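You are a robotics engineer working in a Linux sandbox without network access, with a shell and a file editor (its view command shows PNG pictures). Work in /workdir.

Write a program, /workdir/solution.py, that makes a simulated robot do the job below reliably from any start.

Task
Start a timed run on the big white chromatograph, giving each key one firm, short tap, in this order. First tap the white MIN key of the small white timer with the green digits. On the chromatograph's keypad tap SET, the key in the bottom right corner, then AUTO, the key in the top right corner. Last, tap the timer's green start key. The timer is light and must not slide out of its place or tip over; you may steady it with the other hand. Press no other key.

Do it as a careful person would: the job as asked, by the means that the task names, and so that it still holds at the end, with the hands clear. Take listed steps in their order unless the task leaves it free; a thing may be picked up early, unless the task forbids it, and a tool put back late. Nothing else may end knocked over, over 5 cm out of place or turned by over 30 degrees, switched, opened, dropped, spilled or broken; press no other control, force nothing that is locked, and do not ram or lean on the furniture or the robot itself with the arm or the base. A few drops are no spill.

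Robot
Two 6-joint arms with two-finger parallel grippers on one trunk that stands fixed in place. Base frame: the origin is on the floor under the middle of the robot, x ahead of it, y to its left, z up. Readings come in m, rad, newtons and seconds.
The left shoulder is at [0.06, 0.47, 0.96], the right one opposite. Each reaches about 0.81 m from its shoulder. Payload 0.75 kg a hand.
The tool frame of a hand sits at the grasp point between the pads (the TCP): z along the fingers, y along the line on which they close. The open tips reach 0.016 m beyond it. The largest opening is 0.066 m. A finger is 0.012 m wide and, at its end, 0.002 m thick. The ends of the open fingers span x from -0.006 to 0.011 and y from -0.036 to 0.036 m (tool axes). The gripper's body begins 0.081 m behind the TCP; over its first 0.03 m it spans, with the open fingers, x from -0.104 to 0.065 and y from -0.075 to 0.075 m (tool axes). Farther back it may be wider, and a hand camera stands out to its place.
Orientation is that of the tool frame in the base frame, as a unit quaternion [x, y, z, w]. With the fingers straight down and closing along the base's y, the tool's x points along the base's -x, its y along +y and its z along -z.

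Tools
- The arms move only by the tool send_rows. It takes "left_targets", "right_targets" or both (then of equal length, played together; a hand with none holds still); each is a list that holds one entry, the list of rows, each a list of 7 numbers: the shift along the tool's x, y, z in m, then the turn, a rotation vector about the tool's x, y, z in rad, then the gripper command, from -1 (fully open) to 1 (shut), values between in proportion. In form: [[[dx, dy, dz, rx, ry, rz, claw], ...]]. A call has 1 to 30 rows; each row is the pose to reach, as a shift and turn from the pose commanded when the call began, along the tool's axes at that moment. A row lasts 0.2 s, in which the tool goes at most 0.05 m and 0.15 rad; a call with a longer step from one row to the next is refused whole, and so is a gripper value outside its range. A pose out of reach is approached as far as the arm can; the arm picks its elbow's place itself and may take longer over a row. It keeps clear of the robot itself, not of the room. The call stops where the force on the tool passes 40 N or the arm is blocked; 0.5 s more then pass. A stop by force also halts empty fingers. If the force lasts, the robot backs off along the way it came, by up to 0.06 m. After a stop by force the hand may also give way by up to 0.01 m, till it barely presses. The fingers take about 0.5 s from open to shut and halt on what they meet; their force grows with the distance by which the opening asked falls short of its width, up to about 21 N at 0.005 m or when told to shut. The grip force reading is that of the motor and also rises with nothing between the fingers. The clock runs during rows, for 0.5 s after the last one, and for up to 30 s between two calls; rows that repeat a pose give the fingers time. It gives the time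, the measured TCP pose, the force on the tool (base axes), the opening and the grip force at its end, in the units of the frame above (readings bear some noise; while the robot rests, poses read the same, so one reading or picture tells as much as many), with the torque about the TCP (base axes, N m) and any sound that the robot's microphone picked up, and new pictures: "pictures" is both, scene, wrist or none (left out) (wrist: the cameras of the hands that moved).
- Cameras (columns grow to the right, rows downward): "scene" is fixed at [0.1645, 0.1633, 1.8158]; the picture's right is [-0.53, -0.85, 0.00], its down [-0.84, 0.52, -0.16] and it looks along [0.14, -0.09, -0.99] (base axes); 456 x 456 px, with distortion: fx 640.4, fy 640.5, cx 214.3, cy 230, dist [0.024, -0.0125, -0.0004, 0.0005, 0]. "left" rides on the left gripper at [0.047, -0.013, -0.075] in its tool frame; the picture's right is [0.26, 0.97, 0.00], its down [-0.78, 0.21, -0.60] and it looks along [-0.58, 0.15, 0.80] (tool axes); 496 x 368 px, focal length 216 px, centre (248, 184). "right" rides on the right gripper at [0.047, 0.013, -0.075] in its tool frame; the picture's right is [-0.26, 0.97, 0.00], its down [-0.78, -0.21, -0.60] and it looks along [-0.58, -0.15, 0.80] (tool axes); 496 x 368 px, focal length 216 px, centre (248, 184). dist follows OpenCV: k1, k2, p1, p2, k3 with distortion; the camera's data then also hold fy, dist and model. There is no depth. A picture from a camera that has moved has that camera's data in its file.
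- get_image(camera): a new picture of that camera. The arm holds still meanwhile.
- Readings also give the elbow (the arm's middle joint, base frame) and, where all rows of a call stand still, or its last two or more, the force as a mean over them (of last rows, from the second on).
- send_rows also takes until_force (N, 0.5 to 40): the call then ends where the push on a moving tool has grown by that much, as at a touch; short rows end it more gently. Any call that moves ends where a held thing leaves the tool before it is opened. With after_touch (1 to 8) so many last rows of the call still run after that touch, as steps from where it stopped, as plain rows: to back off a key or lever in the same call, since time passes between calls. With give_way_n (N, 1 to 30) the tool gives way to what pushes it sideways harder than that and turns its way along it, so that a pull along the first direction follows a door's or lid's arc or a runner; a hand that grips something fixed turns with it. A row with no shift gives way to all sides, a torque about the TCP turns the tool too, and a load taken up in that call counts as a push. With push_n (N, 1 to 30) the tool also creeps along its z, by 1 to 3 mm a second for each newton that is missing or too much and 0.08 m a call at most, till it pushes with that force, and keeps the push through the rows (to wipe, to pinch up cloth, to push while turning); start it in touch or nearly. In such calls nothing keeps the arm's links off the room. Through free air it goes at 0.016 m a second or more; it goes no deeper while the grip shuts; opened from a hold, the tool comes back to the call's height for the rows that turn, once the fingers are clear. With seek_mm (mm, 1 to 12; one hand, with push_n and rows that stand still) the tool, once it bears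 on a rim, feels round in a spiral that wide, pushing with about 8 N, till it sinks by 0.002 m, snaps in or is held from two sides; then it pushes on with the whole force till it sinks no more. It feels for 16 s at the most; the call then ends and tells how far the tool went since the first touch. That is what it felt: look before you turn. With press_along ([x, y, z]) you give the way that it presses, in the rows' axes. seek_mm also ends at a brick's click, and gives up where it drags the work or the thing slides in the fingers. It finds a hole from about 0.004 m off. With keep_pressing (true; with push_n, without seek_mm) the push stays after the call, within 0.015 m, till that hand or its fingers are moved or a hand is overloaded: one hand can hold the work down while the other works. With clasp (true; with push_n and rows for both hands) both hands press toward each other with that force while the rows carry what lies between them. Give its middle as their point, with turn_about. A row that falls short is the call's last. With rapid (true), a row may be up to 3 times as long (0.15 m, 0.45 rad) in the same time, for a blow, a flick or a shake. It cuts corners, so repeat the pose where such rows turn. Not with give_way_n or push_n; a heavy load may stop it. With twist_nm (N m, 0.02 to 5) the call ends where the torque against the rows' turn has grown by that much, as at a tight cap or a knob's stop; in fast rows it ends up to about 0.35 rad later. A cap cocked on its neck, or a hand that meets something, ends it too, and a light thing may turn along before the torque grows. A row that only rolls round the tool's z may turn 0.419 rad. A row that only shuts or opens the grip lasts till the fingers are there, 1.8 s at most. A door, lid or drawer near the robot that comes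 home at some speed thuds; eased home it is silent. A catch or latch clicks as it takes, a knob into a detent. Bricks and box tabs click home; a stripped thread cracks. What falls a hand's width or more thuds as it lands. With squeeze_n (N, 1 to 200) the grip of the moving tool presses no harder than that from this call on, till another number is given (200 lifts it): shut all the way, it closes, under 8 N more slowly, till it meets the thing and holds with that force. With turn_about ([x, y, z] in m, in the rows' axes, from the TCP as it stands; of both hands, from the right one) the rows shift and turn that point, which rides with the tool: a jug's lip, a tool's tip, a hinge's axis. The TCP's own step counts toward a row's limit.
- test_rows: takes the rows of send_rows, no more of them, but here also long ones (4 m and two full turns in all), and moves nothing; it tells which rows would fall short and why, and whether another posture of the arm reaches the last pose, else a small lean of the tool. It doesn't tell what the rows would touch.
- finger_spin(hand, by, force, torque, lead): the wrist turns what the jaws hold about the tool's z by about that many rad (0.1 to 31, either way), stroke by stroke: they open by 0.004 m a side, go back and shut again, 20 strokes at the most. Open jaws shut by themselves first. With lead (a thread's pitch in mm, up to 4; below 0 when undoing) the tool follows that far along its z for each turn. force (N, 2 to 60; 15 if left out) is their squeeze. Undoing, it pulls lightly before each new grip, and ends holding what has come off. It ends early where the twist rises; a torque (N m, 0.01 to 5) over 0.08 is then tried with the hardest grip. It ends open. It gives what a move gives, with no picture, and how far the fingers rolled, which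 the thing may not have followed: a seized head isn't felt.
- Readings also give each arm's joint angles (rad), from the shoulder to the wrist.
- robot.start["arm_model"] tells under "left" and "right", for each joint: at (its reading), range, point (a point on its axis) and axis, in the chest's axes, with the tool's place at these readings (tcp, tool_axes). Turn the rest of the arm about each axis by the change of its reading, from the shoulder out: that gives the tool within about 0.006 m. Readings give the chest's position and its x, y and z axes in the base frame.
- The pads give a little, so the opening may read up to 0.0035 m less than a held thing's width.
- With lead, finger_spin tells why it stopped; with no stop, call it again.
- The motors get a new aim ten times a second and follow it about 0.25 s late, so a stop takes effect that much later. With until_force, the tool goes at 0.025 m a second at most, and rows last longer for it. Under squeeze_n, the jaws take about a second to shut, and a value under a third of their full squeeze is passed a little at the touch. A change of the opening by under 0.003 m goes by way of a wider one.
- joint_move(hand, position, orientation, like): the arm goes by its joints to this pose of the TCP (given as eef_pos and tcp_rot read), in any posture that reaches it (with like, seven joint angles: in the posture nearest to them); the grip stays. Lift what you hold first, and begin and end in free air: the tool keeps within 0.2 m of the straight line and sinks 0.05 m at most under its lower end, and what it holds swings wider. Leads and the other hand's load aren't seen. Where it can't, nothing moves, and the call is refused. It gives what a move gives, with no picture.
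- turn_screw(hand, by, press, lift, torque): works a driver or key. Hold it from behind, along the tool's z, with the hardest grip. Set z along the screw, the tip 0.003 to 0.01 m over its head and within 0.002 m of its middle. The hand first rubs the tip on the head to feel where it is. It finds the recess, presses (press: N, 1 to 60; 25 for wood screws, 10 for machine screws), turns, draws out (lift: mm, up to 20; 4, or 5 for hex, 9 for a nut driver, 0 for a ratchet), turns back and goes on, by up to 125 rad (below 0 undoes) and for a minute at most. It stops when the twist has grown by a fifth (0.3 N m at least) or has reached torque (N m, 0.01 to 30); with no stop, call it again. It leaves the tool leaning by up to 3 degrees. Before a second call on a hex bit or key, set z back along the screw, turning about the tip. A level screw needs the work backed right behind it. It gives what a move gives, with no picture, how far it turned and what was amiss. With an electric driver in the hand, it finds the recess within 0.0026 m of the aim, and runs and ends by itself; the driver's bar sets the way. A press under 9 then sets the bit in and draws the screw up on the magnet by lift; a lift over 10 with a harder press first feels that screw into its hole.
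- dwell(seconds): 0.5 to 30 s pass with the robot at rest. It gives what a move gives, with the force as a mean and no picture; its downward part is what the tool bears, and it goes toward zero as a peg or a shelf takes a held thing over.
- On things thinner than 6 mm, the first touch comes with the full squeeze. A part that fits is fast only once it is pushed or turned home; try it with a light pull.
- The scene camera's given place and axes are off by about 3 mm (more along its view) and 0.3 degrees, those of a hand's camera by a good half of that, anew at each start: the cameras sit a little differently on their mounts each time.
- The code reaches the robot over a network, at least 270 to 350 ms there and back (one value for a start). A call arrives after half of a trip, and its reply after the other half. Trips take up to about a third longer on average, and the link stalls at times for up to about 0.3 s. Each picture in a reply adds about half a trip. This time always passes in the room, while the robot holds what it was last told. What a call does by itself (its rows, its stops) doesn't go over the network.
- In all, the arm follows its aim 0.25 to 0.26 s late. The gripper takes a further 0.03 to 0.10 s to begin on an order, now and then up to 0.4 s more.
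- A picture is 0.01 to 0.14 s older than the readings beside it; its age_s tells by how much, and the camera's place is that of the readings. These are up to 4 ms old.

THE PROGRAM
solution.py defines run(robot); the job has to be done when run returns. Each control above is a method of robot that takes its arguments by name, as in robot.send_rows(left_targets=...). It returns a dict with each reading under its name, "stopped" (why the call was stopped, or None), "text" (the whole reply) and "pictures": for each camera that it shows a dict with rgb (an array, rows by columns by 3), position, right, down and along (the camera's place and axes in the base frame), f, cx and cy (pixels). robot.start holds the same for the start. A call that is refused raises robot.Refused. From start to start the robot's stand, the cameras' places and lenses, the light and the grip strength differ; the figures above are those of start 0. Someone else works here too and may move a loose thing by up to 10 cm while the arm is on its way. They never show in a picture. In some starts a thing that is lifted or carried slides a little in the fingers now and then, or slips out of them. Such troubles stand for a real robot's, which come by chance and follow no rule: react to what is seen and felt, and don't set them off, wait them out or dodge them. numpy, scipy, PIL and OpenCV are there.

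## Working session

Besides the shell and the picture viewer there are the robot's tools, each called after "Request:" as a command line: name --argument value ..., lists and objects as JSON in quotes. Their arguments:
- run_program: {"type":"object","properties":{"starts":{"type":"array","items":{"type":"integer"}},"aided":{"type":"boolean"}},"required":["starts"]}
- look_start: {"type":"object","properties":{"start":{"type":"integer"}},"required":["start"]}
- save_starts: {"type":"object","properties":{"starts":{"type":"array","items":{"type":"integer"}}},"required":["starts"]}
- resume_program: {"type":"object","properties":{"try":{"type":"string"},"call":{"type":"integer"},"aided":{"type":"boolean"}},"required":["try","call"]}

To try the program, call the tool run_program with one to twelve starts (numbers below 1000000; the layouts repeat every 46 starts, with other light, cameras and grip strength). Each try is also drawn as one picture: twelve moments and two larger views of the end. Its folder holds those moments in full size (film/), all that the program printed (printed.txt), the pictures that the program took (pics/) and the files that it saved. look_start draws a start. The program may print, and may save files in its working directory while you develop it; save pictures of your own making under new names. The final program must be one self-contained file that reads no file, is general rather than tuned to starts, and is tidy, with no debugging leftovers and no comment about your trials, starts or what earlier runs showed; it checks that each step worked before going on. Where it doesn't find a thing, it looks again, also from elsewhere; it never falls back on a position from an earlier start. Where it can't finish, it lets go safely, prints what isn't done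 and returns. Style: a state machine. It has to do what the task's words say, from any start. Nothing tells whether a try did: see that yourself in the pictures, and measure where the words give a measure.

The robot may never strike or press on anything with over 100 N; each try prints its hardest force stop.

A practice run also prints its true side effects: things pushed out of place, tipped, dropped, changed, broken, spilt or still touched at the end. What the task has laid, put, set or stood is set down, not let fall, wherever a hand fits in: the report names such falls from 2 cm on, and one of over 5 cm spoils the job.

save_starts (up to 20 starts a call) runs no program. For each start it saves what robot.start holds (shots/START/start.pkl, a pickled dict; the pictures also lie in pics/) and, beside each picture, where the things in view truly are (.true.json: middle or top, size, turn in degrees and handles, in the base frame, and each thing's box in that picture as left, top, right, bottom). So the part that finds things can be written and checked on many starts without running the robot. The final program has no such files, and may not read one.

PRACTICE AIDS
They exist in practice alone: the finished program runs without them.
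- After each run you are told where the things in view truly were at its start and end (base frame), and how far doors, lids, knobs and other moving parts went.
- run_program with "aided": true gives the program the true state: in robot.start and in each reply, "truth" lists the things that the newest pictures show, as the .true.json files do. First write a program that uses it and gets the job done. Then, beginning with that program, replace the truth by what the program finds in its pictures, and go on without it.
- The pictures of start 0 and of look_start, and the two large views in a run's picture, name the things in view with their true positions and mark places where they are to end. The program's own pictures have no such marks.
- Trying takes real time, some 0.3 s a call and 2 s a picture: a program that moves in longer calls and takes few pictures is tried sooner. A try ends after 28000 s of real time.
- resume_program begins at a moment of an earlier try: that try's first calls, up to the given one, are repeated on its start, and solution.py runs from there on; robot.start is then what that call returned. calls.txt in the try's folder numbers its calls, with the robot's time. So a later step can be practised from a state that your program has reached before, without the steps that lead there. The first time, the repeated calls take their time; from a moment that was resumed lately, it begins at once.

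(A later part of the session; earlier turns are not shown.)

```bash
cd /workdir && sed -n 500,740p solution.py; python3 -m pyflakes solution.py; cat part_dev.py
```

```text
# ---------------------------------------------------------------- the job

def pointing(pitch, yaw, roll=0):
    """Tool axes for fingers that point so many degrees down and to the left, with the camera underneath."""
    return turn(UP * yaw * DEG) @ turn([0, (90 + pitch) * DEG, 0]) @ turn([0, 0, roll * DEG])


def heading_for(pitch, yaw):
    return pointing(pitch, yaw)[:, 2]


# side: the arm that works this panel. attitudes: the hand's angles to it, best first.
# way: the fingertip's direction onto a key. rebound: its shift off the key, which must not drag on it.
# surveys: the distances from which the whole panel is looked at. aside: the shift that then clears the hand.
# lookouts: places close to the trunk, with pitch and yaw, from which to search.
Station = namedtuple("Station", "face side attitudes way rebound surveys aside lookouts")

# The timer is tapped steeply from above, so that the push holds it to the bench.
AT_TIMER = Station(
    TIMER, "right", attitudes=[(55, 15), (55, 25), (50, 35), (55, 0), (45, 45)],
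    way=heading_for(66, -8), rebound=-0.066 * heading_for(70, -18),
    surveys=(0.13, 0.085), aside=(-0.06, -0.08, 0.11),
    lookouts=[(0.27, -0.12, 1.00, 75, 10), (0.27, 0.02, 1.02, 80, 20), (0.27, -0.30, 1.00, 70, 10),
              (0.27, -0.08, 0.92, 55, 15), (0.27, -0.45, 1.05, 75, 0)])
AT_KEYPAD = Station(
    KEYPAD, "left", attitudes=[(20, -8, 14), (25, -25, 14)],
    way=heading_for(-2, 4), rebound=-0.060 * heading_for(8, -8),
    surveys=(0.12,), aside=(-0.01, 0.02, 0.02),
    lookouts=[(0.27, 0.24, 1.08, 50, -12), (0.28, 0.20, 1.02, 30, -15), (0.27, 0.08, 1.06, 45, -25),
              (0.28, 0.36, 1.08, 50, -10)])

# depth: how far below the key's top the fingertip is sent. The lagging arm turns back about halfway there.
Step = namedtuple("Step", "station label depth")
STEPS = [Step(AT_TIMER, "MIN", 9 * MM), Step(AT_KEYPAD, "SET", 7.6 * MM),
         Step(AT_KEYPAD, "AUTO", 9.5 * MM), Step(AT_TIMER, "START", 9 * MM)]

State = Enum("State", "FIND SURVEY CHECK AIM TAP RETREAT CLEAR RECOVER GIVE_UP DONE")


class Job:
    """For each key: FIND, SURVEY, CHECK, then AIM, TAP, RETREAT and CHECK again till the tap has taken."""

    def __init__(self, robot):
        self.robot = robot
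        self.arms = {side: Arm(robot, side) for side in ("left", "right")}
        self.steps = list(STEPS)
        self.station = self.steps[0].station
        self.panel = None  # pose of the panel in hand, as this arm's readings have it
        self.attitude = None  # the tool's axes for tapping it
        self.minutes_before = None
        self.taps = 0
        self.troubles = 0

    def run(self):
        state = State.FIND
        while state is not State.DONE:
            try:
                state = getattr(self, state.name.lower())()
            except (Trouble, self.robot.Refused) as trouble:
                print(f"{state.name}: {trouble}")
                self.troubles += 1
                if state is State.GIVE_UP:
                    return
                state = State.RECOVER if self.troubles <= MOST_TROUBLES else State.GIVE_UP

    @property
    def arm(self):
        return self.arms[self.station.side]

    @property
    def key(self):
        return self.station.face.keys[self.steps[0].label]

    @property
    def more_to_do_here(self):
        return bool(self.steps) and self.steps[0].station is self.station

    @property
    def stance(self):
        """How the panel is turned from one that stands level and faces the robot."""
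        return self.panel.axes @ self.station.face.level_axes.T

    def before(self, point, distance):
        """The tool's pose with the fingertip so far short of a point of the panel."""
        tip = self.panel.place(point) - distance * self.stance @ self.station.way
        return Pose(tip - self.attitude @ TIP, self.attitude)

    def survey_pose(self, distance):
        return self.before((0, 0, 0), distance)

    def choose_attitude(self):
        options = []
        for angles in self.station.attitudes:
            self.attitude = self.stance @ pointing(*angles)
            ease = min(map(self.arm.ease, (self.before(self.key, 0), self.survey_pose(self.station.surveys[0]))))
            options.append((min(ease, ENOUGH_EASE), self.attitude))
        ease, self.attitude = max(options, key=lambda option: option[0])
        if ease == 0:
            raise Trouble(f"the {self.station.face.name} is out of reach")

    def follow_panel(self, reach, sway, marks):
        fix = track(self.station.face, self.arm.view, self.panel, reach, sway)
        if fix is None or fix.marks < marks:
            raise Trouble(f"the {self.station.face.name} is not where it was last seen")
        self.panel = fix.pose

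    def back_off(self):
        """Draw shut fingers back from the panel, till they are free to open."""
        for _ in range(4):
            if self.arm.grip == OPEN or -self.panel.local(self.arm.tool.place(TIP))[2] > FREE_GAP:
                return
            self.arm.play([self.arm.tool.moved(self.stance @ self.station.rebound)], rapid=True)
        raise Trouble(f"the fingers don't come free of the {self.station.face.name}")

    def drawn_in(self):
        """The tool's pose near the trunk, where a hand that still points straight down has room to swing."""
        tool = self.arm.tool
        hanging = tool.axes[2, 2] < -np.cos(10 * DEG)
        return tool.moved([min(NEAR_TRUNK - tool.at[0], 0) * hanging, 0, 0])

    def views(self):
        """Ever more pictures to search: the hand's own, the room's, then those from the lookouts."""
        yield self.arm.view
        yield View(self.robot.get_image(camera="scene")["pictures"]["scene"])
        for *at, pitch, yaw in self.station.lookouts:
            self.arm.move(self.drawn_in(), Pose(np.array(at), pointing(pitch, yaw)), grip=OPEN)
            yield self.arm.view

    def timer_runs(self):
        seconds = read_digit(self.arm.view, self.panel, SECONDS)
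        for _ in range(3):
            self.arm.move(self.arm.tool, grip=OPEN)
            if read_digit(self.arm.view, self.panel, SECONDS) != seconds:
                return True
        return False

    def tap_took(self):
        if self.station is AT_KEYPAD:
            return self.arm.clicked
        minutes = read_digit(self.arm.view, self.panel, MINUTES)
        if self.steps[0].label == "START":
            return minutes != self.minutes_before and self.timer_runs()
        if minutes > self.minutes_before + 1:
            print(f"The MIN key bounced: the timer went from {self.minutes_before} to {minutes} minutes.")
        return minutes != self.minutes_before

    # ------------------------------------------------------------ the states

    def find(self):
        for view in self.views():
            self.panel = spot(self.station.face, view, self.arm.shoulder)
            if self.panel is not None and self.arm.mount_measured:
                return State.SURVEY
        raise Trouble(f"the {self.station.face.name} was not found")

    def survey(self):
        for distance in self.station.surveys:
            for _ in range(3):
                self.choose_attitude()
                self.arm.move(self.drawn_in(), self.survey_pose(distance), grip=OPEN)
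                self.panel = spot(self.station.face, self.arm.view, self.arm.shoulder) or self.panel
                self.follow_panel(12, 5 * DEG, marks=3)
                self.follow_panel(4, 5 * DEG, marks=4)
                if np.linalg.norm(self.survey_pose(distance).at - self.arm.tool.at) < 0.3 * distance:
                    break
            else:
                raise Trouble(f"the hand doesn't get in front of the {self.station.face.name}")
        return State.CHECK

    def check(self):
        if self.taps == 0:
            if self.station is AT_TIMER:
                self.minutes_before = read_digit(self.arm.view, self.panel, MINUTES)
            return State.AIM
        if not self.tap_took():
            return State.AIM if self.taps < MOST_TAPS else State.GIVE_UP
        self.steps.pop(0)
        self.taps = self.troubles = 0
        return State.CHECK if self.more_to_do_here else State.CLEAR

    def aim(self):
        self.choose_attitude()
        for distance, tolerance in APPROACH:
            for _ in range(4):
                self.arm.move(self.before(self.key, distance), grip=SHUT)
                self.follow_panel(15, 0.5 * DEG, marks=2)
                if np.linalg.norm(self.before(self.key, distance).place(TIP) - self.arm.tool.place(TIP)) < tolerance:
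                    break
            else:
                raise Trouble("the fingertip doesn't settle in front of the key")
        if self.arm.opening > 3 * MM:
            raise Trouble("the fingers are not shut")
        return State.TAP

    def tap(self):
        """In and out in one call, with no rest between: a fingertip that lingers slips and makes the key chatter."""
        self.attitude = self.arm.tool.axes
        depth = self.steps[0].depth + self.taps * DEEPER
        self.arm.clicked = False
        self.arm.play([self.before(self.key, PRESS_STEP - depth), self.before(self.key, -depth),
                       self.before(self.key, 0).moved(self.stance @ self.station.rebound)], rapid=True)
        self.taps += 1
        return State.RETREAT

    def retreat(self):
        self.back_off()
        self.arm.move(self.survey_pose(self.station.surveys[-1]), grip=OPEN)
        self.follow_panel(15, 3 * DEG, marks=4)
        return State.CHECK

    def clear(self):
        self.arm.move(self.arm.tool.moved(self.station.aside), grip=OPEN)
        if not self.steps:
            return State.DONE
        self.station = self.steps[0].station
        return State.FIND

    def recover(self):
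        self.back_off()
        self.arm.move(self.arm.tool, grip=OPEN)
        return State.FIND if self.more_to_do_here else State.CLEAR

    def give_up(self):
        left = [f"{step.label} on the {step.station.face.name}" for step in self.steps]
        print("Not done:", ", ".join(left) or "moving the hand aside")
        self.back_off()
        return State.DONE


def run(robot):
    Job(robot).run()


# ---- development only
import pickle as _pk, time as _tm, traceback as _tb
class _Rec:
    def __init__(s,r): s._r=r;s.start=r.start;s.Refused=r.Refused;s.log=[('start',{},r.start)];s.notes=[];s.short=[]
    def __getattr__(s,n):
        def f(**k):
            o=getattr(s._r,n)(**k);s.log.append((n,k,o));return o
        return f
def run(robot):
    np.set_printoptions(precision=1,suppress=True,linewidth=200)
    r=_Rec(robot);G=globals()
    def note(*a): r.notes.append(' '.join(map(str,(len(r.log)-1,)+a)))
    try:
        j=Job(r)
        note('seat',[(a.mount_measured,a.mount.at*1000) for a in j.arms.values()])
        def wrap(n):
            g=getattr(j,n)
            def f(*a,**k):
                try: out=g(*a,**k)
                except Exception as e: note(n,'EXC',e);raise
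                o=r.log[-1][2]
                if n=='follow_panel':
                    key=j.key
                    note('  tip',j.steps[0][1],(j.panel.local(j.arm.tool.place(TIP))-key)*1000,'marks',_last[0].marks,'%.2f'%_last[0].score,'stance',turn_vector(j.stance)/DEG,'at',j.panel.at*1000)
                elif n=='tap':
                    note('TAP',j.steps[0][1],o.get('heard'),o['stopped'],o['time']);r.short.append('%s:%d%s'%(j.steps[0][1],(o.get('heard') or '').count('click'),'STOP' if o['stopped'] else ''))
                else: note(n,'->',out.name,o.get('time'))
                return out
            setattr(j,n,f)
        for n in 'find survey check aim tap retreat clear recover give_up follow_panel'.split(): wrap(n)
        _last=[None];t0=G['track'];r0=G['read_digit']
        def tr(*a,**k): _last[0]=t0(*a,**k);return _last[0]
        def rd(*a,**k): d=r0(*a,**k);note('  digits',d);r.short.append(str(d));return d
        G['track']=tr;G['read_digit']=rd
        G.get('_hook',lambda j,r:0)(j,r)
        j.run()
    except Exception: print(_tb.format_exc())
    finally:
        print(*r.short[:40])
        _pk.dump(r.log,open('log.pkl','wb'));open('notes.txt','w').write('\n'.join(r.notes)+'\n')
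python3.13: No module named pyflakes
```

```bash
cd /workdir && python3 - <<'E'
import ast,re
s=open('solution.py').read()
t=ast.parse(s)
names=set()
for n in ast.walk(t):
    if isinstance(n,(ast.FunctionDef,ast.ClassDef)): names.add(n.name)
    if isinstance(n,ast.Name) and isinstance(n.ctx,ast.Store): names.add(n.id)
    if isinstance(n,ast.Attribute) and isinstance(n.ctx,ast.Store): names.add(n.attr)
    if isinstance(n,ast.alias): names.add(n.asname or n.name)
print([n for n in names if len(re.findall(r'\b'+n+r'\b',s))<2])
print(max(map(len,s.splitlines())))
E
ls; cat mont.py
```

```text
['give_up', 'recover', 'survey', 'check', 'retreat', 'find', 'aim']
120
dg.py
dg2.py
e1.py
e2.py
e3.py
exp_common.py
fcal.py
g1.py
g2.py
kin.py
mk.sh
mont.py
part_dev.py
part_main.py
part_vision.py
pics
res.py
res2.py
res4.py
res7.py
res8.py
runs
shots
show.py
sol.py
solution.py
start0
t1.py
t1b.py
t2.py
t3.py
t4.py
t5.py
t6.py
t7.py
tmp
tr.py
v.py
x1.py
x10.py
x11.py
x2.py
x3.py
x4.py
x5.py
x6.py
x7.py
x8.py
x9.py
import pickle,numpy as np,cv2,sys
def mont(ims,n,out):
    h=max(i.shape[0] for i in ims);w=max(i.shape[1] for i in ims)
    M=np.zeros((h*((len(ims)+n-1)//n),w*n,3),np.uint8)
    for k,i in enumerate(ims):
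        if i.ndim==2:i=np.dstack([i]*3)
        M[k//n*h:k//n*h+i.shape[0],k%n*w:k%n*w+i.shape[1]]=i
    cv2.imwrite(out,M[...,::-1])
if __name__=='__main__':
  for cam in ['scene','left','right']:
    ims=[pickle.load(open(f'shots/{s}/start.pkl','rb'))['pictures'][cam]['rgb'] for s in range(12)]
    mont(ims,4,f'tmp/m_{cam}.png')
```

Request:
run_program --starts '[101,102,103,104,105,106,107,108,109,110,111,112]'

```text
start 101: the program ran to its end; ended at 88 s after 36 calls; force stops 0; side effects: none; picture: runs/024_start101/film.png
truly, at the start (base frame, m): timer min key middle [0.501, 0.0, 0.738], slid to -0.0 (shut 0.0, open 0.002); set key on the white chromatograph middle [0.432, 0.188, 0.837], slid to -0.0 (shut 0.0, open 0.002); auto key on the white chromatograph middle [0.432, 0.188, 1.017], slid to -0.0 (shut 0.0, open 0.002); timer start key middle [0.501, -0.03, 0.738], slid to -0.0 (shut 0.0, open 0.002); start key on the white chromatograph middle [0.432, 0.28, 1.017], slid to -0.0 (shut 0.0, open 0.002); stop key on the white chromatograph middle [0.432, 0.234, 1.017], slid to -0.0 (shut 0.0, open 0.002); wash vial middle [0.505, 0.2, 1.223], turned -91.0 degrees; heat key on the white chromatograph middle [0.432, 0.28, 0.981], slid to -0.0 (shut 0.0, open 0.002); cool key on the white chromatograph middle [0.432, 0.234, 0.981], slid to -0.0 (shut 0.0, open 0.002); sampler carousel middle [0.54, 0.235, 1.214], turned to 0.0 degrees (shut 0.0, open 360.0); disc tray middle [0.502, -0.573, 1.04], slid to 0.0 (shut 0.0, open 0.145); ignite key on the white chromatograph middle [0.432, 0.188, 0.981], slid to -0.0 (shut 0.0, open 0.002); seven key on the white chromatograph middle [0.432, 0.28, 0.945], slid to -0.0 (shut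 0.0, open 0.002); eight key on the white chromatograph middle [0.432, 0.234, 0.945], slid to -0.0 (shut 0.0, open 0.002); nine key on the white chromatograph middle [0.432, 0.188, 0.945], slid to -0.0 (shut 0.0, open 0.002); wash vial middle [0.575, 0.2, 1.223], turned -104.0 degrees
truly, at the end (base frame, m): timer min key middle [0.503, 0.001, 0.738], slid to -0.0 (shut 0.0, open 0.002); set key on the white chromatograph middle [0.432, 0.188, 0.837], slid to -0.0 (shut 0.0, open 0.002); auto key on the white chromatograph middle [0.432, 0.188, 1.017], slid to -0.0 (shut 0.0, open 0.002); timer start key middle [0.503, -0.029, 0.738], slid to -0.0 (shut 0.0, open 0.002); cool key on the white chromatograph middle [0.432, 0.234, 0.981], slid to -0.0 (shut 0.0, open 0.002); heat key on the white chromatograph middle [0.432, 0.28, 0.981], slid to -0.0 (shut 0.0, open 0.002); stop key on the white chromatograph middle [0.432, 0.234, 1.017], slid to -0.0 (shut 0.0, open 0.002); start key on the white chromatograph middle [0.432, 0.28, 1.017], slid to -0.0 (shut 0.0, open 0.002); eight key on the white chromatograph middle [0.432, 0.234, 0.945], slid to -0.0 (shut 0.0, open 0.002); seven key on the white chromatograph middle [0.432, 0.28, 0.945], slid to -0.0 (shut 0.0, open 0.002); ignite key on the white chromatograph middle [0.432, 0.188, 0.981], slid to -0.0 (shut 0.0, open 0.002); nine key on the white chromatograph middle [0.432, 0.188, 0.945], slid to -0.0 (shut 0.0, open 0.002); five key on the white chromatograph middle [0.432, 0.234, 0.909], slid to -0.0 (shut 0.0, open 0.002); four key on the white chromatograph middle [0.432, 0.28, 0.909], slid to -0.0 (shut 0.0, open 0.002); six key on the white chromatograph middle [0.432, 0.188, 0.909], slid to -0.0 (shut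 0.0, open 0.002); two key on the white chromatograph middle [0.432, 0.234, 0.873], slid to -0.0 (shut 0.0, open 0.002)
truly, parts that move: timer min key slides from 0 (shut) to 2 (open) mm: -0 at the start, -0 to -0 on the way, -0 at the end; set key on the white chromatograph slides from 0 (shut) to 2 (open) mm: -0 at the start, -0 to -0 on the way, -0 at the end; auto key on the white chromatograph slides from 0 (shut) to 2 (open) mm: -0 at the start, -0 to -0 on the way, -0 at the end; timer start key slides from 0 (shut) to 2 (open) mm: -0 at the start, -0 to -0 on the way, -0 at the end; start key on the white chromatograph slides from 0 (shut) to 2 (open) mm: -0 at the start, -0 to -0 on the way, -0 at the end; stop key on the white chromatograph slides from 0 (shut) to 2 (open) mm: -0 at the start, -0 to -0 on the way, -0 at the end; heat key on the white chromatograph slides from 0 (shut) to 2 (open) mm: -0 at the start, -0 to -0 on the way, -0 at the end; cool key on the white chromatograph slides from 0 (shut) to 2 (open) mm: -0 at the start, -0 to -0 on the way, -0 at the end

start 102: the program ran to its end; ended at 77 s after 30 calls; force stops 0; side effects: none; picture: runs/024_start102/film.png
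truly, at the start (base frame, m): timer min key middle [0.551, -0.05, 0.738], slid to -0.0 (shut 0.0, open 0.002); set key on the white chromatograph middle [0.482, 0.138, 0.837], slid to -0.0 (shut 0.0, open 0.002); auto key on the white chromatograph middle [0.482, 0.138, 1.017], slid to -0.0 (shut 0.0, open 0.002); timer start key middle [0.551, -0.08, 0.738], slid to -0.0 (shut 0.0, open 0.002); stop key on the white chromatograph middle [0.482, 0.184, 1.017], slid to -0.0 (shut 0.0, open 0.002); start key on the white chromatograph middle [0.482, 0.23, 1.017], slid to -0.0 (shut 0.0, open 0.002); cool key on the white chromatograph middle [0.482, 0.184, 0.981], slid to -0.0 (shut 0.0, open 0.002); ignite key on the white chromatograph middle [0.482, 0.138, 0.981], slid to -0.0 (shut 0.0, open 0.002); heat key on the white chromatograph middle [0.482, 0.23, 0.981], slid to -0.0 (shut 0.0, open 0.002); eight key on the white chromatograph middle [0.482, 0.184, 0.945], slid to -0.0 (shut 0.0, open 0.002); nine key on the white chromatograph middle [0.482, 0.138, 0.945], slid to -0.0 (shut 0.0, open 0.002); seven key on the white chromatograph middle [0.482, 0.23, 0.945], slid to -0.0 (shut 0.0, open 0.002); wash vial middle [0.555, 0.15, 1.223], turned -91.0 degrees; five key on the white chromatograph middle [0.482, 0.184, 0.909], slid to -0.0 (shut 0.0, open 0.002); six key on the white chromatograph middle [0.482, 0.138, 0.909], slid to -0.0 (shut 0.0, open 0.002); four key on the white chromatograph middle [0.482, 0.23, 0.909], slid to -0.0 (shut 0.0, open 0.002)
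truly, at the end (base frame, m): timer min key middle [0.552, -0.049, 0.738], slid to -0.0 (shut 0.0, open 0.002); set key on the white chromatograph middle [0.482, 0.138, 0.837], slid to -0.0 (shut 0.0, open 0.002); auto key on the white chromatograph middle [0.482, 0.138, 1.017], slid to -0.0 (shut 0.0, open 0.002); timer start key middle [0.552, -0.079, 0.738], slid to -0.0 (shut 0.0, open 0.002); start key on the white chromatograph middle [0.482, 0.23, 1.017], slid to -0.0 (shut 0.0, open 0.002); stop key on the white chromatograph middle [0.482, 0.184, 1.017], slid to -0.0 (shut 0.0, open 0.002); heat key on the white chromatograph middle [0.482, 0.23, 0.981], slid to -0.0 (shut 0.0, open 0.002); cool key on the white chromatograph middle [0.482, 0.184, 0.981], slid to -0.0 (shut 0.0, open 0.002); seven key on the white chromatograph middle [0.482, 0.23, 0.945], slid to -0.0 (shut 0.0, open 0.002); eight key on the white chromatograph middle [0.482, 0.184, 0.945], slid to -0.0 (shut 0.0, open 0.002); ignite key on the white chromatograph middle [0.482, 0.138, 0.981], slid to -0.0 (shut 0.0, open 0.002); nine key on the white chromatograph middle [0.482, 0.138, 0.945], slid to -0.0 (shut 0.0, open 0.002); four key on the white chromatograph middle [0.482, 0.23, 0.909], slid to -0.0 (shut 0.0, open 0.002); five key on the white chromatograph middle [0.482, 0.184, 0.909], slid to -0.0 (shut 0.0, open 0.002); six key on the white chromatograph middle [0.482, 0.138, 0.909], slid to -0.0 (shut 0.0, open 0.002); one key on the white chromatograph middle [0.482, 0.23, 0.873], slid to -0.0 (shut 0.0, open 0.002)
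truly, parts that move: timer min key slides from 0 (shut) to 2 (open) mm: -0 at the start, -0 to -0 on the way, -0 at the end; set key on the white chromatograph slides from 0 (shut) to 2 (open) mm: -0 at the start, -0 to -0 on the way, -0 at the end; auto key on the white chromatograph slides from 0 (shut) to 2 (open) mm: -0 at the start, -0 to -0 on the way, -0 at the end; timer start key slides from 0 (shut) to 2 (open) mm: -0 at the start, -0 to -0 on the way, -0 at the end; stop key on the white chromatograph slides from 0 (shut) to 2 (open) mm: -0 at the start, -0 to -0 on the way, -0 at the end; start key on the white chromatograph slides from 0 (shut) to 2 (open) mm: -0 at the start, -0 to -0 on the way, -0 at the end; cool key on the white chromatograph slides from 0 (shut) to 2 (open) mm: -0 at the start, -0 to -0 on the way, -0 at the end; ignite key on the white chromatograph slides from 0 (shut) to 2 (open) mm: -0 at the start, -0 to -0 on the way, -0 at the end

start 103: the program ran to its end; ended at 71 s after 29 calls; force stops 0; side effects: none; picture: runs/024_start103/film.png
truly, at the start (base frame, m): timer min key middle [0.501, -0.05, 0.738], slid to -0.0 (shut 0.0, open 0.002); set key on the white chromatograph middle [0.432, 0.138, 0.837], slid to -0.0 (shut 0.0, open 0.002); auto key on the white chromatograph middle [0.432, 0.138, 1.017], slid to -0.0 (shut 0.0, open 0.002); timer start key middle [0.501, -0.08, 0.738], slid to -0.0 (shut 0.0, open 0.002); stop key on the white chromatograph middle [0.432, 0.184, 1.017], slid to -0.0 (shut 0.0, open 0.002); start key on the white chromatograph middle [0.432, 0.23, 1.017], slid to -0.0 (shut 0.0, open 0.002); cool key on the white chromatograph middle [0.432, 0.184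, 0.981], slid to -0.0 (shut 0.0, open 0.002); ignite key on the white chromatograph middle [0.432, 0.138, 0.981], slid to -0.0 (shut 0.0, open 0.002); heat key on the white chromatograph middle [0.432, 0.23, 0.981], slid to -0.0 (shut 0.0, open 0.002); eight key on the white chromatograph middle [0.432, 0.184, 0.945], slid to -0.0 (shut 0.0, open 0.002); nine key on the white chromatograph middle [0.432, 0.138, 0.945], slid to -0.0 (shut 0.0, open 0.002); wash vial middle [0.505, 0.15, 1.223], turned -91.0 degrees; seven key on the white chromatograph middle [0.432, 0.23, 0.945], slid to -0.0 (shut 0.0, open 0.002); five key on the white chromatograph middle [0.432, 0.184, 0.909], slid to -0.0 (shut 0.0, open 0.002); six key on the white chromatograph middle [0.432, 0.138, 0.909], slid to -0.0 (shut 0.0, open 0.002); sampler carousel middle [0.54, 0.185, 1.214], turned to 0.0 degrees (shut 0.0, open 360.0)
truly, at the end (base frame, m): timer min key middle [0.502, -0.05, 0.738], slid to -0.0 (shut 0.0, open 0.002); auto key on the white chromatograph middle [0.432, 0.138, 1.017], slid to -0.0 (shut 0.0, open 0.002); timer start key middle [0.502, -0.08, 0.738], slid to -0.0 (shut 0.0, open 0.002); cool key on the white chromatograph middle [0.432, 0.184, 0.981], slid to -0.0 (shut 0.0, open 0.002); heat key on the white chromatograph middle [0.432, 0.23, 0.981], slid to -0.0 (shut 0.0, open 0.002); stop key on the white chromatograph middle [0.432, 0.184, 1.017], slid to -0.0 (shut 0.0, open 0.002); start key on the white chromatograph middle [0.432, 0.23, 1.017], slid to -0.0 (shut 0.0, open 0.002); eight key on the white chromatograph middle [0.432, 0.184, 0.945], slid to -0.0 (shut 0.0, open 0.002); seven key on the white chromatograph middle [0.432, 0.23, 0.945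], slid to -0.0 (shut 0.0, open 0.002); ignite key on the white chromatograph middle [0.432, 0.138, 0.981], slid to -0.0 (shut 0.0, open 0.002); nine key on the white chromatograph middle [0.432, 0.138, 0.945], slid to -0.0 (shut 0.0, open 0.002); five key on the white chromatograph middle [0.432, 0.184, 0.909], slid to -0.0 (shut 0.0, open 0.002); four key on the white chromatograph middle [0.432, 0.23, 0.909], slid to -0.0 (shut 0.0, open 0.002); six key on the white chromatograph middle [0.432, 0.138, 0.909], slid to -0.0 (shut 0.0, open 0.002); two key on the white chromatograph middle [0.432, 0.184, 0.873], slid to -0.0 (shut 0.0, open 0.002); one key on the white chromatograph middle [0.432, 0.23, 0.873], slid to -0.0 (shut 0.0, open 0.002)
truly, parts that move: timer min key slides from 0 (shut) to 2 (open) mm: -0 at the start, -0 to -0 on the way, -0 at the end; set key on the white chromatograph slides from 0 (shut) to 2 (open) mm: -0 at the start, -0 to -0 on the way, -0 at the end; auto key on the white chromatograph slides from 0 (shut) to 2 (open) mm: -0 at the start, -0 to -0 on the way, -0 at the end; timer start key slides from 0 (shut) to 2 (open) mm: -0 at the start, -0 to -0 on the way, -0 at the end; stop key on the white chromatograph slides from 0 (shut) to 2 (open) mm: -0 at the start, -0 to -0 on the way, -0 at the end; start key on the white chromatograph slides from 0 (shut) to 2 (open) mm: -0 at the start, -0 to -0 on the way, -0 at the end; cool key on the white chromatograph slides from 0 (shut) to 2 (open) mm: -0 at the start, -0 to -0 on the way, -0 at the end; ignite key on the white chromatograph slides from 0 (shut) to 2 (open) mm: -0 at the start, -0 to -0 on the way, -0 at the end

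start 104: the program ran to its end; ended at 77 s after 30 calls; force stops 0; side effects: none; picture: runs/024_start104/film.png
truly, at the start (base frame, m): timer min key middle [0.501, 0.0, 0.738], slid to -0.0 (shut 0.0, open 0.002); set key on the white chromatograph middle [0.432, 0.188, 0.837], slid to -0.0 (shut 0.0, open 0.002); auto key on the white chromatograph middle [0.432, 0.188, 1.017], slid to -0.0 (shut 0.0, open 0.002); timer start key middle [0.501, -0.03, 0.738], slid to -0.0 (shut 0.0, open 0.002); stop key on the white chromatograph middle [0.432, 0.234, 1.017], slid to -0.0 (shut 0.0, open 0.002); start key on the white chromatograph middle [0.432, 0.28, 1.017], slid to -0.0 (shut 0.0, open 0.002); cool key on the white chromatograph middle [0.432, 0.234, 0.981], slid to -0.0 (shut 0.0, open 0.002); ignite key on the white chromatograph middle [0.432, 0.188, 0.981], slid to -0.0 (shut 0.0, open 0.002); heat key on the white chromatograph middle [0.432, 0.28, 0.981], slid to -0.0 (shut 0.0, open 0.002); eight key on the white chromatograph middle [0.432, 0.234, 0.945], slid to -0.0 (shut 0.0, open 0.002); nine key on the white chromatograph middle [0.432, 0.188, 0.945], slid to -0.0 (shut 0.0, open 0.002); seven key on the white chromatograph middle [0.432, 0.28, 0.945], slid to -0.0 (shut 0.0, open 0.002); wash vial middle [0.505, 0.2, 1.223], turned -91.0 degrees; disc tray middle [0.502, -0.573, 1.04], slid to 0.0 (shut 0.0, open 0.145); five key on the white chromatograph middle [0.432, 0.234, 0.909], slid to -0.0 (shut 0.0, open 0.002); six key on the white chromatograph middle [0.432, 0.188, 0.909], slid to -0.0 (shut 0.0, open 0.002)
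truly, at the end (base frame, m): timer min key middle [0.501, 0.0, 0.738], slid to -0.0 (shut 0.0, open 0.002); set key on the white chromatograph middle [0.432, 0.188, 0.837], slid to -0.0 (shut 0.0, open 0.002); auto key on the white chromatograph middle [0.432, 0.188, 1.017], slid to -0.0 (shut 0.0, open 0.002); timer start key middle [0.501, -0.03, 0.738], slid to -0.0 (shut 0.0, open 0.002); stop key on the white chromatograph middle [0.432, 0.234, 1.017], slid to -0.0 (shut 0.0, open 0.002); cool key on the white chromatograph middle [0.432, 0.234, 0.981], slid to -0.0 (shut 0.0, open 0.002); start key on the white chromatograph middle [0.432, 0.28, 1.017], slid to -0.0 (shut 0.0, open 0.002); heat key on the white chromatograph middle [0.432, 0.28, 0.981], slid to -0.0 (shut 0.0, open 0.002); ignite key on the white chromatograph middle [0.432, 0.188, 0.981], slid to -0.0 (shut 0.0, open 0.002); eight key on the white chromatograph middle [0.432, 0.234, 0.945], slid to -0.0 (shut 0.0, open 0.002); seven key on the white chromatograph middle [0.432, 0.28, 0.945], slid to -0.0 (shut 0.0, open 0.002); nine key on the white chromatograph middle [0.432, 0.188, 0.945], slid to -0.0 (shut 0.0, open 0.002); five key on the white chromatograph middle [0.432, 0.234, 0.909], slid to -0.0 (shut 0.0, open 0.002); four key on the white chromatograph middle [0.432, 0.28, 0.909], slid to -0.0 (shut 0.0, open 0.002); six key on the white chromatograph middle [0.432, 0.188, 0.909], slid to -0.0 (shut 0.0, open 0.002); two key on the white chromatograph middle [0.432, 0.234, 0.873], slid to -0.0 (shut 0.0, open 0.002)
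truly, parts that move: timer min key slides from 0 (shut) to 2 (open) mm: -0 at the start, -0 to -0 on the way, -0 at the end; set key on the white chromatograph slides from 0 (shut) to 2 (open) mm: -0 at the start, -0 to -0 on the way, -0 at the end; auto key on the white chromatograph slides from 0 (shut) to 2 (open) mm: -0 at the start, -0 to -0 on the way, -0 at the end; timer start key slides from 0 (shut) to 2 (open) mm: -0 at the start, -0 to -0 on the way, -0 at the end; stop key on the white chromatograph slides from 0 (shut) to 2 (open) mm: -0 at the start, -0 to -0 on the way, -0 at the end; start key on the white chromatograph slides from 0 (shut) to 2 (open) mm: -0 at the start, -0 to -0 on the way, -0 at the end; cool key on the white chromatograph slides from 0 (shut) to 2 (open) mm: -0 at the start, -0 to -0 on the way, -0 at the end; ignite key on the white chromatograph slides from 0 (shut) to 2 (open) mm: -0 at the start, -0 to -0 on the way, -0 at the end

start 105: the program ran to its end; ended at 71 s after 29 calls; force stops 0; side effects: none; picture: runs/024_start105/film.png
truly, at the start (base frame, m): timer min key middle [0.551, -0.05, 0.738], slid to -0.0 (shut 0.0, open 0.002); set key on the white chromatograph middle [0.482, 0.138, 0.837], slid to -0.0 (shut 0.0, open 0.002); auto key on the white chromatograph middle [0.482, 0.138, 1.017], slid to -0.0 (shut 0.0, open 0.002); timer start key middle [0.551, -0.08, 0.738], slid to -0.0 (shut 0.0, open 0.002); stop key on the white chromatograph middle [0.482, 0.184, 1.017], slid to -0.0 (shut 0.0, open 0.002); start key on the white chromatograph middle [0.482, 0.23, 1.017], slid to -0.0 (shut 0.0, open 0.002); cool key on the white chromatograph middle [0.482, 0.184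, 0.981], slid to -0.0 (shut 0.0, open 0.002); heat key on the white chromatograph middle [0.482, 0.23, 0.981], slid to -0.0 (shut 0.0, open 0.002); ignite key on the white chromatograph middle [0.482, 0.138, 0.981], slid to -0.0 (shut 0.0, open 0.002); eight key on the white chromatograph middle [0.482, 0.184, 0.945], slid to -0.0 (shut 0.0, open 0.002); seven key on the white chromatograph middle [0.482, 0.23, 0.945], slid to -0.0 (shut 0.0, open 0.002); nine key on the white chromatograph middle [0.482, 0.138, 0.945], slid to -0.0 (shut 0.0, open 0.002); wash vial middle [0.555, 0.15, 1.223], turned -91.0 degrees; five key on the white chromatograph middle [0.482, 0.184, 0.909], slid to -0.0 (shut 0.0, open 0.002); four key on the white chromatograph middle [0.482, 0.23, 0.909], slid to -0.0 (shut 0.0, open 0.002); six key on the white chromatograph middle [0.482, 0.138, 0.909], slid to -0.0 (shut 0.0, open 0.002)
truly, at the end (base frame, m): timer min key middle [0.553, -0.049, 0.738], slid to -0.0 (shut 0.0, open 0.002); set key on the white chromatograph middle [0.482, 0.138, 0.837], slid to -0.0 (shut 0.0, open 0.002); auto key on the white chromatograph middle [0.482, 0.138, 1.017], slid to -0.0 (shut 0.0, open 0.002); timer start key middle [0.552, -0.079, 0.738], slid to -0.0 (shut 0.0, open 0.002); stop key on the white chromatograph middle [0.482, 0.184, 1.017], slid to -0.0 (shut 0.0, open 0.002); start key on the white chromatograph middle [0.482, 0.23, 1.017], slid to -0.0 (shut 0.0, open 0.002); cool key on the white chromatograph middle [0.482, 0.184, 0.981], slid to -0.0 (shut 0.0, open 0.002); heat key on the white chromatograph middle [0.482, 0.23, 0.981], slid to -0.0 (shut 0.0, open 0.002); eight key on the white chromatograph middle [0.482, 0.184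, 0.945], slid to -0.0 (shut 0.0, open 0.002); seven key on the white chromatograph middle [0.482, 0.23, 0.945], slid to -0.0 (shut 0.0, open 0.002); ignite key on the white chromatograph middle [0.482, 0.138, 0.981], slid to -0.0 (shut 0.0, open 0.002); nine key on the white chromatograph middle [0.482, 0.138, 0.945], slid to -0.0 (shut 0.0, open 0.002); five key on the white chromatograph middle [0.482, 0.184, 0.909], slid to -0.0 (shut 0.0, open 0.002); four key on the white chromatograph middle [0.482, 0.23, 0.909], slid to -0.0 (shut 0.0, open 0.002); six key on the white chromatograph middle [0.482, 0.138, 0.909], slid to -0.0 (shut 0.0, open 0.002); two key on the white chromatograph middle [0.482, 0.184, 0.873], slid to -0.0 (shut 0.0, open 0.002)
truly, parts that move: timer min key slides from 0 (shut) to 2 (open) mm: -0 at the start, -0 to -0 on the way, -0 at the end; set key on the white chromatograph slides from 0 (shut) to 2 (open) mm: -0 at the start, -0 to -0 on the way, -0 at the end; auto key on the white chromatograph slides from 0 (shut) to 2 (open) mm: -0 at the start, -0 to -0 on the way, -0 at the end; timer start key slides from 0 (shut) to 2 (open) mm: -0 at the start, -0 to -0 on the way, -0 at the end; stop key on the white chromatograph slides from 0 (shut) to 2 (open) mm: -0 at the start, -0 to -0 on the way, -0 at the end; start key on the white chromatograph slides from 0 (shut) to 2 (open) mm: -0 at the start, -0 to -0 on the way, -0 at the end; cool key on the white chromatograph slides from 0 (shut) to 2 (open) mm: -0 at the start, -0 to -0 on the way, -0 at the end; heat key on the white chromatograph slides from 0 (shut) to 2 (open) mm: -0 at the start, -0 to -0 on the way, -0 at the end

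start 106: the program ran to its end; ended at 78 s after 31 calls; force stops 1, the hardest at 40 N; side effects: none; picture: runs/024_start106/film.png
truly, at the start (base frame, m): timer min key middle [0.501, -0.05, 0.738], slid to -0.0 (shut 0.0, open 0.002); set key on the white chromatograph middle [0.432, 0.138, 0.837], slid to -0.0 (shut 0.0, open 0.002); auto key on the white chromatograph middle [0.432, 0.138, 1.017], slid to -0.0 (shut 0.0, open 0.002); timer start key middle [0.501, -0.08, 0.738], slid to -0.0 (shut 0.0, open 0.002); stop key on the white chromatograph middle [0.432, 0.184, 1.017], slid to -0.0 (shut 0.0, open 0.002); start key on the white chromatograph middle [0.432, 0.23, 1.017], slid to -0.0 (shut 0.0, open 0.002); cool key on the white chromatograph middle [0.432, 0.184, 0.981], slid to -0.0 (shut 0.0, open 0.002); heat key on the white chromatograph middle [0.432, 0.23, 0.981], slid to -0.0 (shut 0.0, open 0.002); ignite key on the white chromatograph middle [0.432, 0.138, 0.981], slid to -0.0 (shut 0.0, open 0.002); eight key on the white chromatograph middle [0.432, 0.184, 0.945], slid to -0.0 (shut 0.0, open 0.002); seven key on the white chromatograph middle [0.432, 0.23, 0.945], slid to -0.0 (shut 0.0, open 0.002); nine key on the white chromatograph middle [0.432, 0.138, 0.945], slid to -0.0 (shut 0.0, open 0.002); five key on the white chromatograph middle [0.432, 0.184, 0.909], slid to -0.0 (shut 0.0, open 0.002); four key on the white chromatograph middle [0.432, 0.23, 0.909], slid to -0.0 (shut 0.0, open 0.002); six key on the white chromatograph middle [0.432, 0.138, 0.909], slid to -0.0 (shut 0.0, open 0.002); sampler carousel middle [0.54, 0.185, 1.214], turned to 0.0 degrees (shut 0.0, open 360.0)
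truly, at the end (base frame, m): timer min key middle [0.502, -0.05, 0.738], slid to -0.0 (shut 0.0, open 0.002); set key on the white chromatograph middle [0.432, 0.138, 0.837], slid to -0.0 (shut 0.0, open 0.002); auto key on the white chromatograph middle [0.432, 0.138, 1.017], slid to -0.0 (shut 0.0, open 0.002); timer start key middle [0.502, -0.08, 0.738], slid to -0.0 (shut 0.0, open 0.002); heat key on the white chromatograph middle [0.432, 0.23, 0.981], slid to -0.0 (shut 0.0, open 0.002); start key on the white chromatograph middle [0.432, 0.23, 1.017], slid to -0.0 (shut 0.0, open 0.002); cool key on the white chromatograph middle [0.432, 0.184, 0.981], slid to -0.0 (shut 0.0, open 0.002); stop key on the white chromatograph middle [0.432, 0.184, 1.017], slid to -0.0 (shut 0.0, open 0.002); seven key on the white chromatograph middle [0.432, 0.23, 0.945], slid to -0.0 (shut 0.0, open 0.002); eight key on the white chromatograph middle [0.432, 0.184, 0.945], slid to -0.0 (shut 0.0, open 0.002); ignite key on the white chromatograph middle [0.432, 0.138, 0.981], slid to -0.0 (shut 0.0, open 0.002); four key on the white chromatograph middle [0.432, 0.23, 0.909], slid to -0.0 (shut 0.0, open 0.002); five key on the white chromatograph middle [0.432, 0.184, 0.909], slid to -0.0 (shut 0.0, open 0.002); nine key on the white chromatograph middle [0.432, 0.138, 0.945], slid to -0.0 (shut 0.0, open 0.002); six key on the white chromatograph middle [0.432, 0.138, 0.909], slid to -0.0 (shut 0.0, open 0.002); one key on the white chromatograph middle [0.432, 0.23, 0.873], slid to -0.0 (shut 0.0, open 0.002)
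truly, parts that move: timer min key slides from 0 (shut) to 2 (open) mm: -0 at the start, -0 to -0 on the way, -0 at the end; set key on the white chromatograph slides from 0 (shut) to 2 (open) mm: -0 at the start, -0 to 0.7 on the way, -0 at the end; auto key on the white chromatograph slides from 0 (shut) to 2 (open) mm: -0 at the start, -0 to -0 on the way, -0 at the end; timer start key slides from 0 (shut) to 2 (open) mm: -0 at the start, -0 to -0 on the way, -0 at the end; stop key on the white chromatograph slides from 0 (shut) to 2 (open) mm: -0 at the start, -0 to -0 on the way, -0 at the end; start key on the white chromatograph slides from 0 (shut) to 2 (open) mm: -0 at the start, -0 to -0 on the way, -0 at the end; cool key on the white chromatograph slides from 0 (shut) to 2 (open) mm: -0 at the start, -0 to -0 on the way, -0 at the end; heat key on the white chromatograph slides from 0 (shut) to 2 (open) mm: -0 at the start, -0 to -0 on the way, -0 at the end

start 107: the program ran to its end; ended at 160 s after 49 calls; force stops 0; side effects: none; picture: runs/024_start107/film.png
truly, at the start (base frame, m): timer min key middle [0.501, 0.0, 0.738], slid to -0.0 (shut 0.0, open 0.002); set key on the white chromatograph middle [0.432, 0.188, 0.837], slid to -0.0 (shut 0.0, open 0.002); auto key on the white chromatograph middle [0.432, 0.188, 1.017], slid to -0.0 (shut 0.0, open 0.002); timer start key middle [0.501, -0.03, 0.738], slid to -0.0 (shut 0.0, open 0.002); stop key on the white chromatograph middle [0.432, 0.234, 1.017], slid to -0.0 (shut 0.0, open 0.002); start key on the white chromatograph middle [0.432, 0.28, 1.017], slid to -0.0 (shut 0.0, open 0.002); ignite key on the white chromatograph middle [0.432, 0.188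, 0.981], slid to -0.0 (shut 0.0, open 0.002); cool key on the white chromatograph middle [0.432, 0.234, 0.981], slid to -0.0 (shut 0.0, open 0.002); heat key on the white chromatograph middle [0.432, 0.28, 0.981], slid to -0.0 (shut 0.0, open 0.002); nine key on the white chromatograph middle [0.432, 0.188, 0.945], slid to -0.0 (shut 0.0, open 0.002); eight key on the white chromatograph middle [0.432, 0.234, 0.945], slid to -0.0 (shut 0.0, open 0.002); seven key on the white chromatograph middle [0.432, 0.28, 0.945], slid to -0.0 (shut 0.0, open 0.002); wash vial middle [0.505, 0.2, 1.223], turned -91.0 degrees; disc tray middle [0.502, -0.573, 1.04], slid to 0.0 (shut 0.0, open 0.145); six key on the white chromatograph middle [0.432, 0.188, 0.909], slid to -0.0 (shut 0.0, open 0.002); five key on the white chromatograph middle [0.432, 0.234, 0.909], slid to -0.0 (shut 0.0, open 0.002)
truly, at the end (base frame, m): timer min key middle [0.501, 0.0, 0.738], slid to -0.0 (shut 0.0, open 0.002); set key on the white chromatograph middle [0.432, 0.188, 0.837], slid to -0.0 (shut 0.0, open 0.002); auto key on the white chromatograph middle [0.432, 0.188, 1.017], slid to -0.0 (shut 0.0, open 0.002); timer start key middle [0.501, -0.03, 0.738], slid to -0.0 (shut 0.0, open 0.002); start key on the white chromatograph middle [0.432, 0.28, 1.017], slid to -0.0 (shut 0.0, open 0.002); heat key on the white chromatograph middle [0.432, 0.28, 0.981], slid to -0.0 (shut 0.0, open 0.002); stop key on the white chromatograph middle [0.432, 0.234, 1.017], slid to -0.0 (shut 0.0, open 0.002); seven key on the white chromatograph middle [0.432, 0.28, 0.945], slid to -0.0 (shut 0.0, open 0.002); cool key on the white chromatograph middle [0.432, 0.234, 0.981], slid to -0.0 (shut 0.0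, open 0.002); eight key on the white chromatograph middle [0.432, 0.234, 0.945], slid to -0.0 (shut 0.0, open 0.002); timer clear key middle [0.501, -0.06, 0.738], slid to -0.0 (shut 0.0, open 0.002); four key on the white chromatograph middle [0.432, 0.28, 0.909], slid to -0.0 (shut 0.0, open 0.002); ignite key on the white chromatograph middle [0.432, 0.188, 0.981], slid to -0.0 (shut 0.0, open 0.002); white chromatograph oven door middle [0.457, 0.497, 0.957], turned to 0.0 degrees (shut 0.0, open 100.0); bench timer middle [0.525, -0.03, 0.737], turned -90.0 degrees; five key on the white chromatograph middle [0.432, 0.234, 0.909], slid to -0.0 (shut 0.0, open 0.002)
truly, parts that move: timer min key slides from 0 (shut) to 2 (open) mm: -0 at the start, -0 to -0 on the way, -0 at the end; set key on the white chromatograph slides from 0 (shut) to 2 (open) mm: -0 at the start, -0 to -0 on the way, -0 at the end; auto key on the white chromatograph slides from 0 (shut) to 2 (open) mm: -0 at the start, -0 to -0 on the way, -0 at the end; timer start key slides from 0 (shut) to 2 (open) mm: -0 at the start, -0 to -0 on the way, -0 at the end; stop key on the white chromatograph slides from 0 (shut) to 2 (open) mm: -0 at the start, -0 to -0 on the way, -0 at the end; start key on the white chromatograph slides from 0 (shut) to 2 (open) mm: -0 at the start, -0 to -0 on the way, -0 at the end; ignite key on the white chromatograph slides from 0 (shut) to 2 (open) mm: -0 at the start, -0 to -0 on the way, -0 at the end; cool key on the white chromatograph slides from 0 (shut) to 2 (open) mm: -0 at the start, -0 to -0 on the way, -0 at the end
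FIND: the keypad was not found
FIND: the keypad was not found
FIND: the keypad was not found
FIND: the keypad was not found
FIND: the keypad was not found
FIND: the keypad was not found
FIND: the keypad was not found
Not done: SET on the keypad, AUTO on the keypad, START on the timer

start 108: the program ran to its end; ended at 72 s after 29 calls; force stops 0; side effects: none; picture: runs/024_start108/film.png
truly, at the start (base frame, m): timer min key middle [0.551, -0.05, 0.738], slid to -0.0 (shut 0.0, open 0.002); set key on the white chromatograph middle [0.482, 0.138, 0.837], slid to -0.0 (shut 0.0, open 0.002); auto key on the white chromatograph middle [0.482, 0.138, 1.017], slid to -0.0 (shut 0.0, open 0.002); timer start key middle [0.551, -0.08, 0.738], slid to -0.0 (shut 0.0, open 0.002); stop key on the white chromatograph middle [0.482, 0.184, 1.017], slid to -0.0 (shut 0.0, open 0.002); start key on the white chromatograph middle [0.482, 0.23, 1.017], slid to -0.0 (shut 0.0, open 0.002); cool key on the white chromatograph middle [0.482, 0.184, 0.981], slid to -0.0 (shut 0.0, open 0.002); ignite key on the white chromatograph middle [0.482, 0.138, 0.981], slid to -0.0 (shut 0.0, open 0.002); heat key on the white chromatograph middle [0.482, 0.23, 0.981], slid to -0.0 (shut 0.0, open 0.002); eight key on the white chromatograph middle [0.482, 0.184, 0.945], slid to -0.0 (shut 0.0, open 0.002); nine key on the white chromatograph middle [0.482, 0.138, 0.945], slid to -0.0 (shut 0.0, open 0.002); seven key on the white chromatograph middle [0.482, 0.23, 0.945], slid to -0.0 (shut 0.0, open 0.002); wash vial middle [0.555, 0.15, 1.223], turned -91.0 degrees; five key on the white chromatograph middle [0.482, 0.184, 0.909], slid to -0.0 (shut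 0.0, open 0.002); six key on the white chromatograph middle [0.482, 0.138, 0.909], slid to -0.0 (shut 0.0, open 0.002); four key on the white chromatograph middle [0.482, 0.23, 0.909], slid to -0.0 (shut 0.0, open 0.002)
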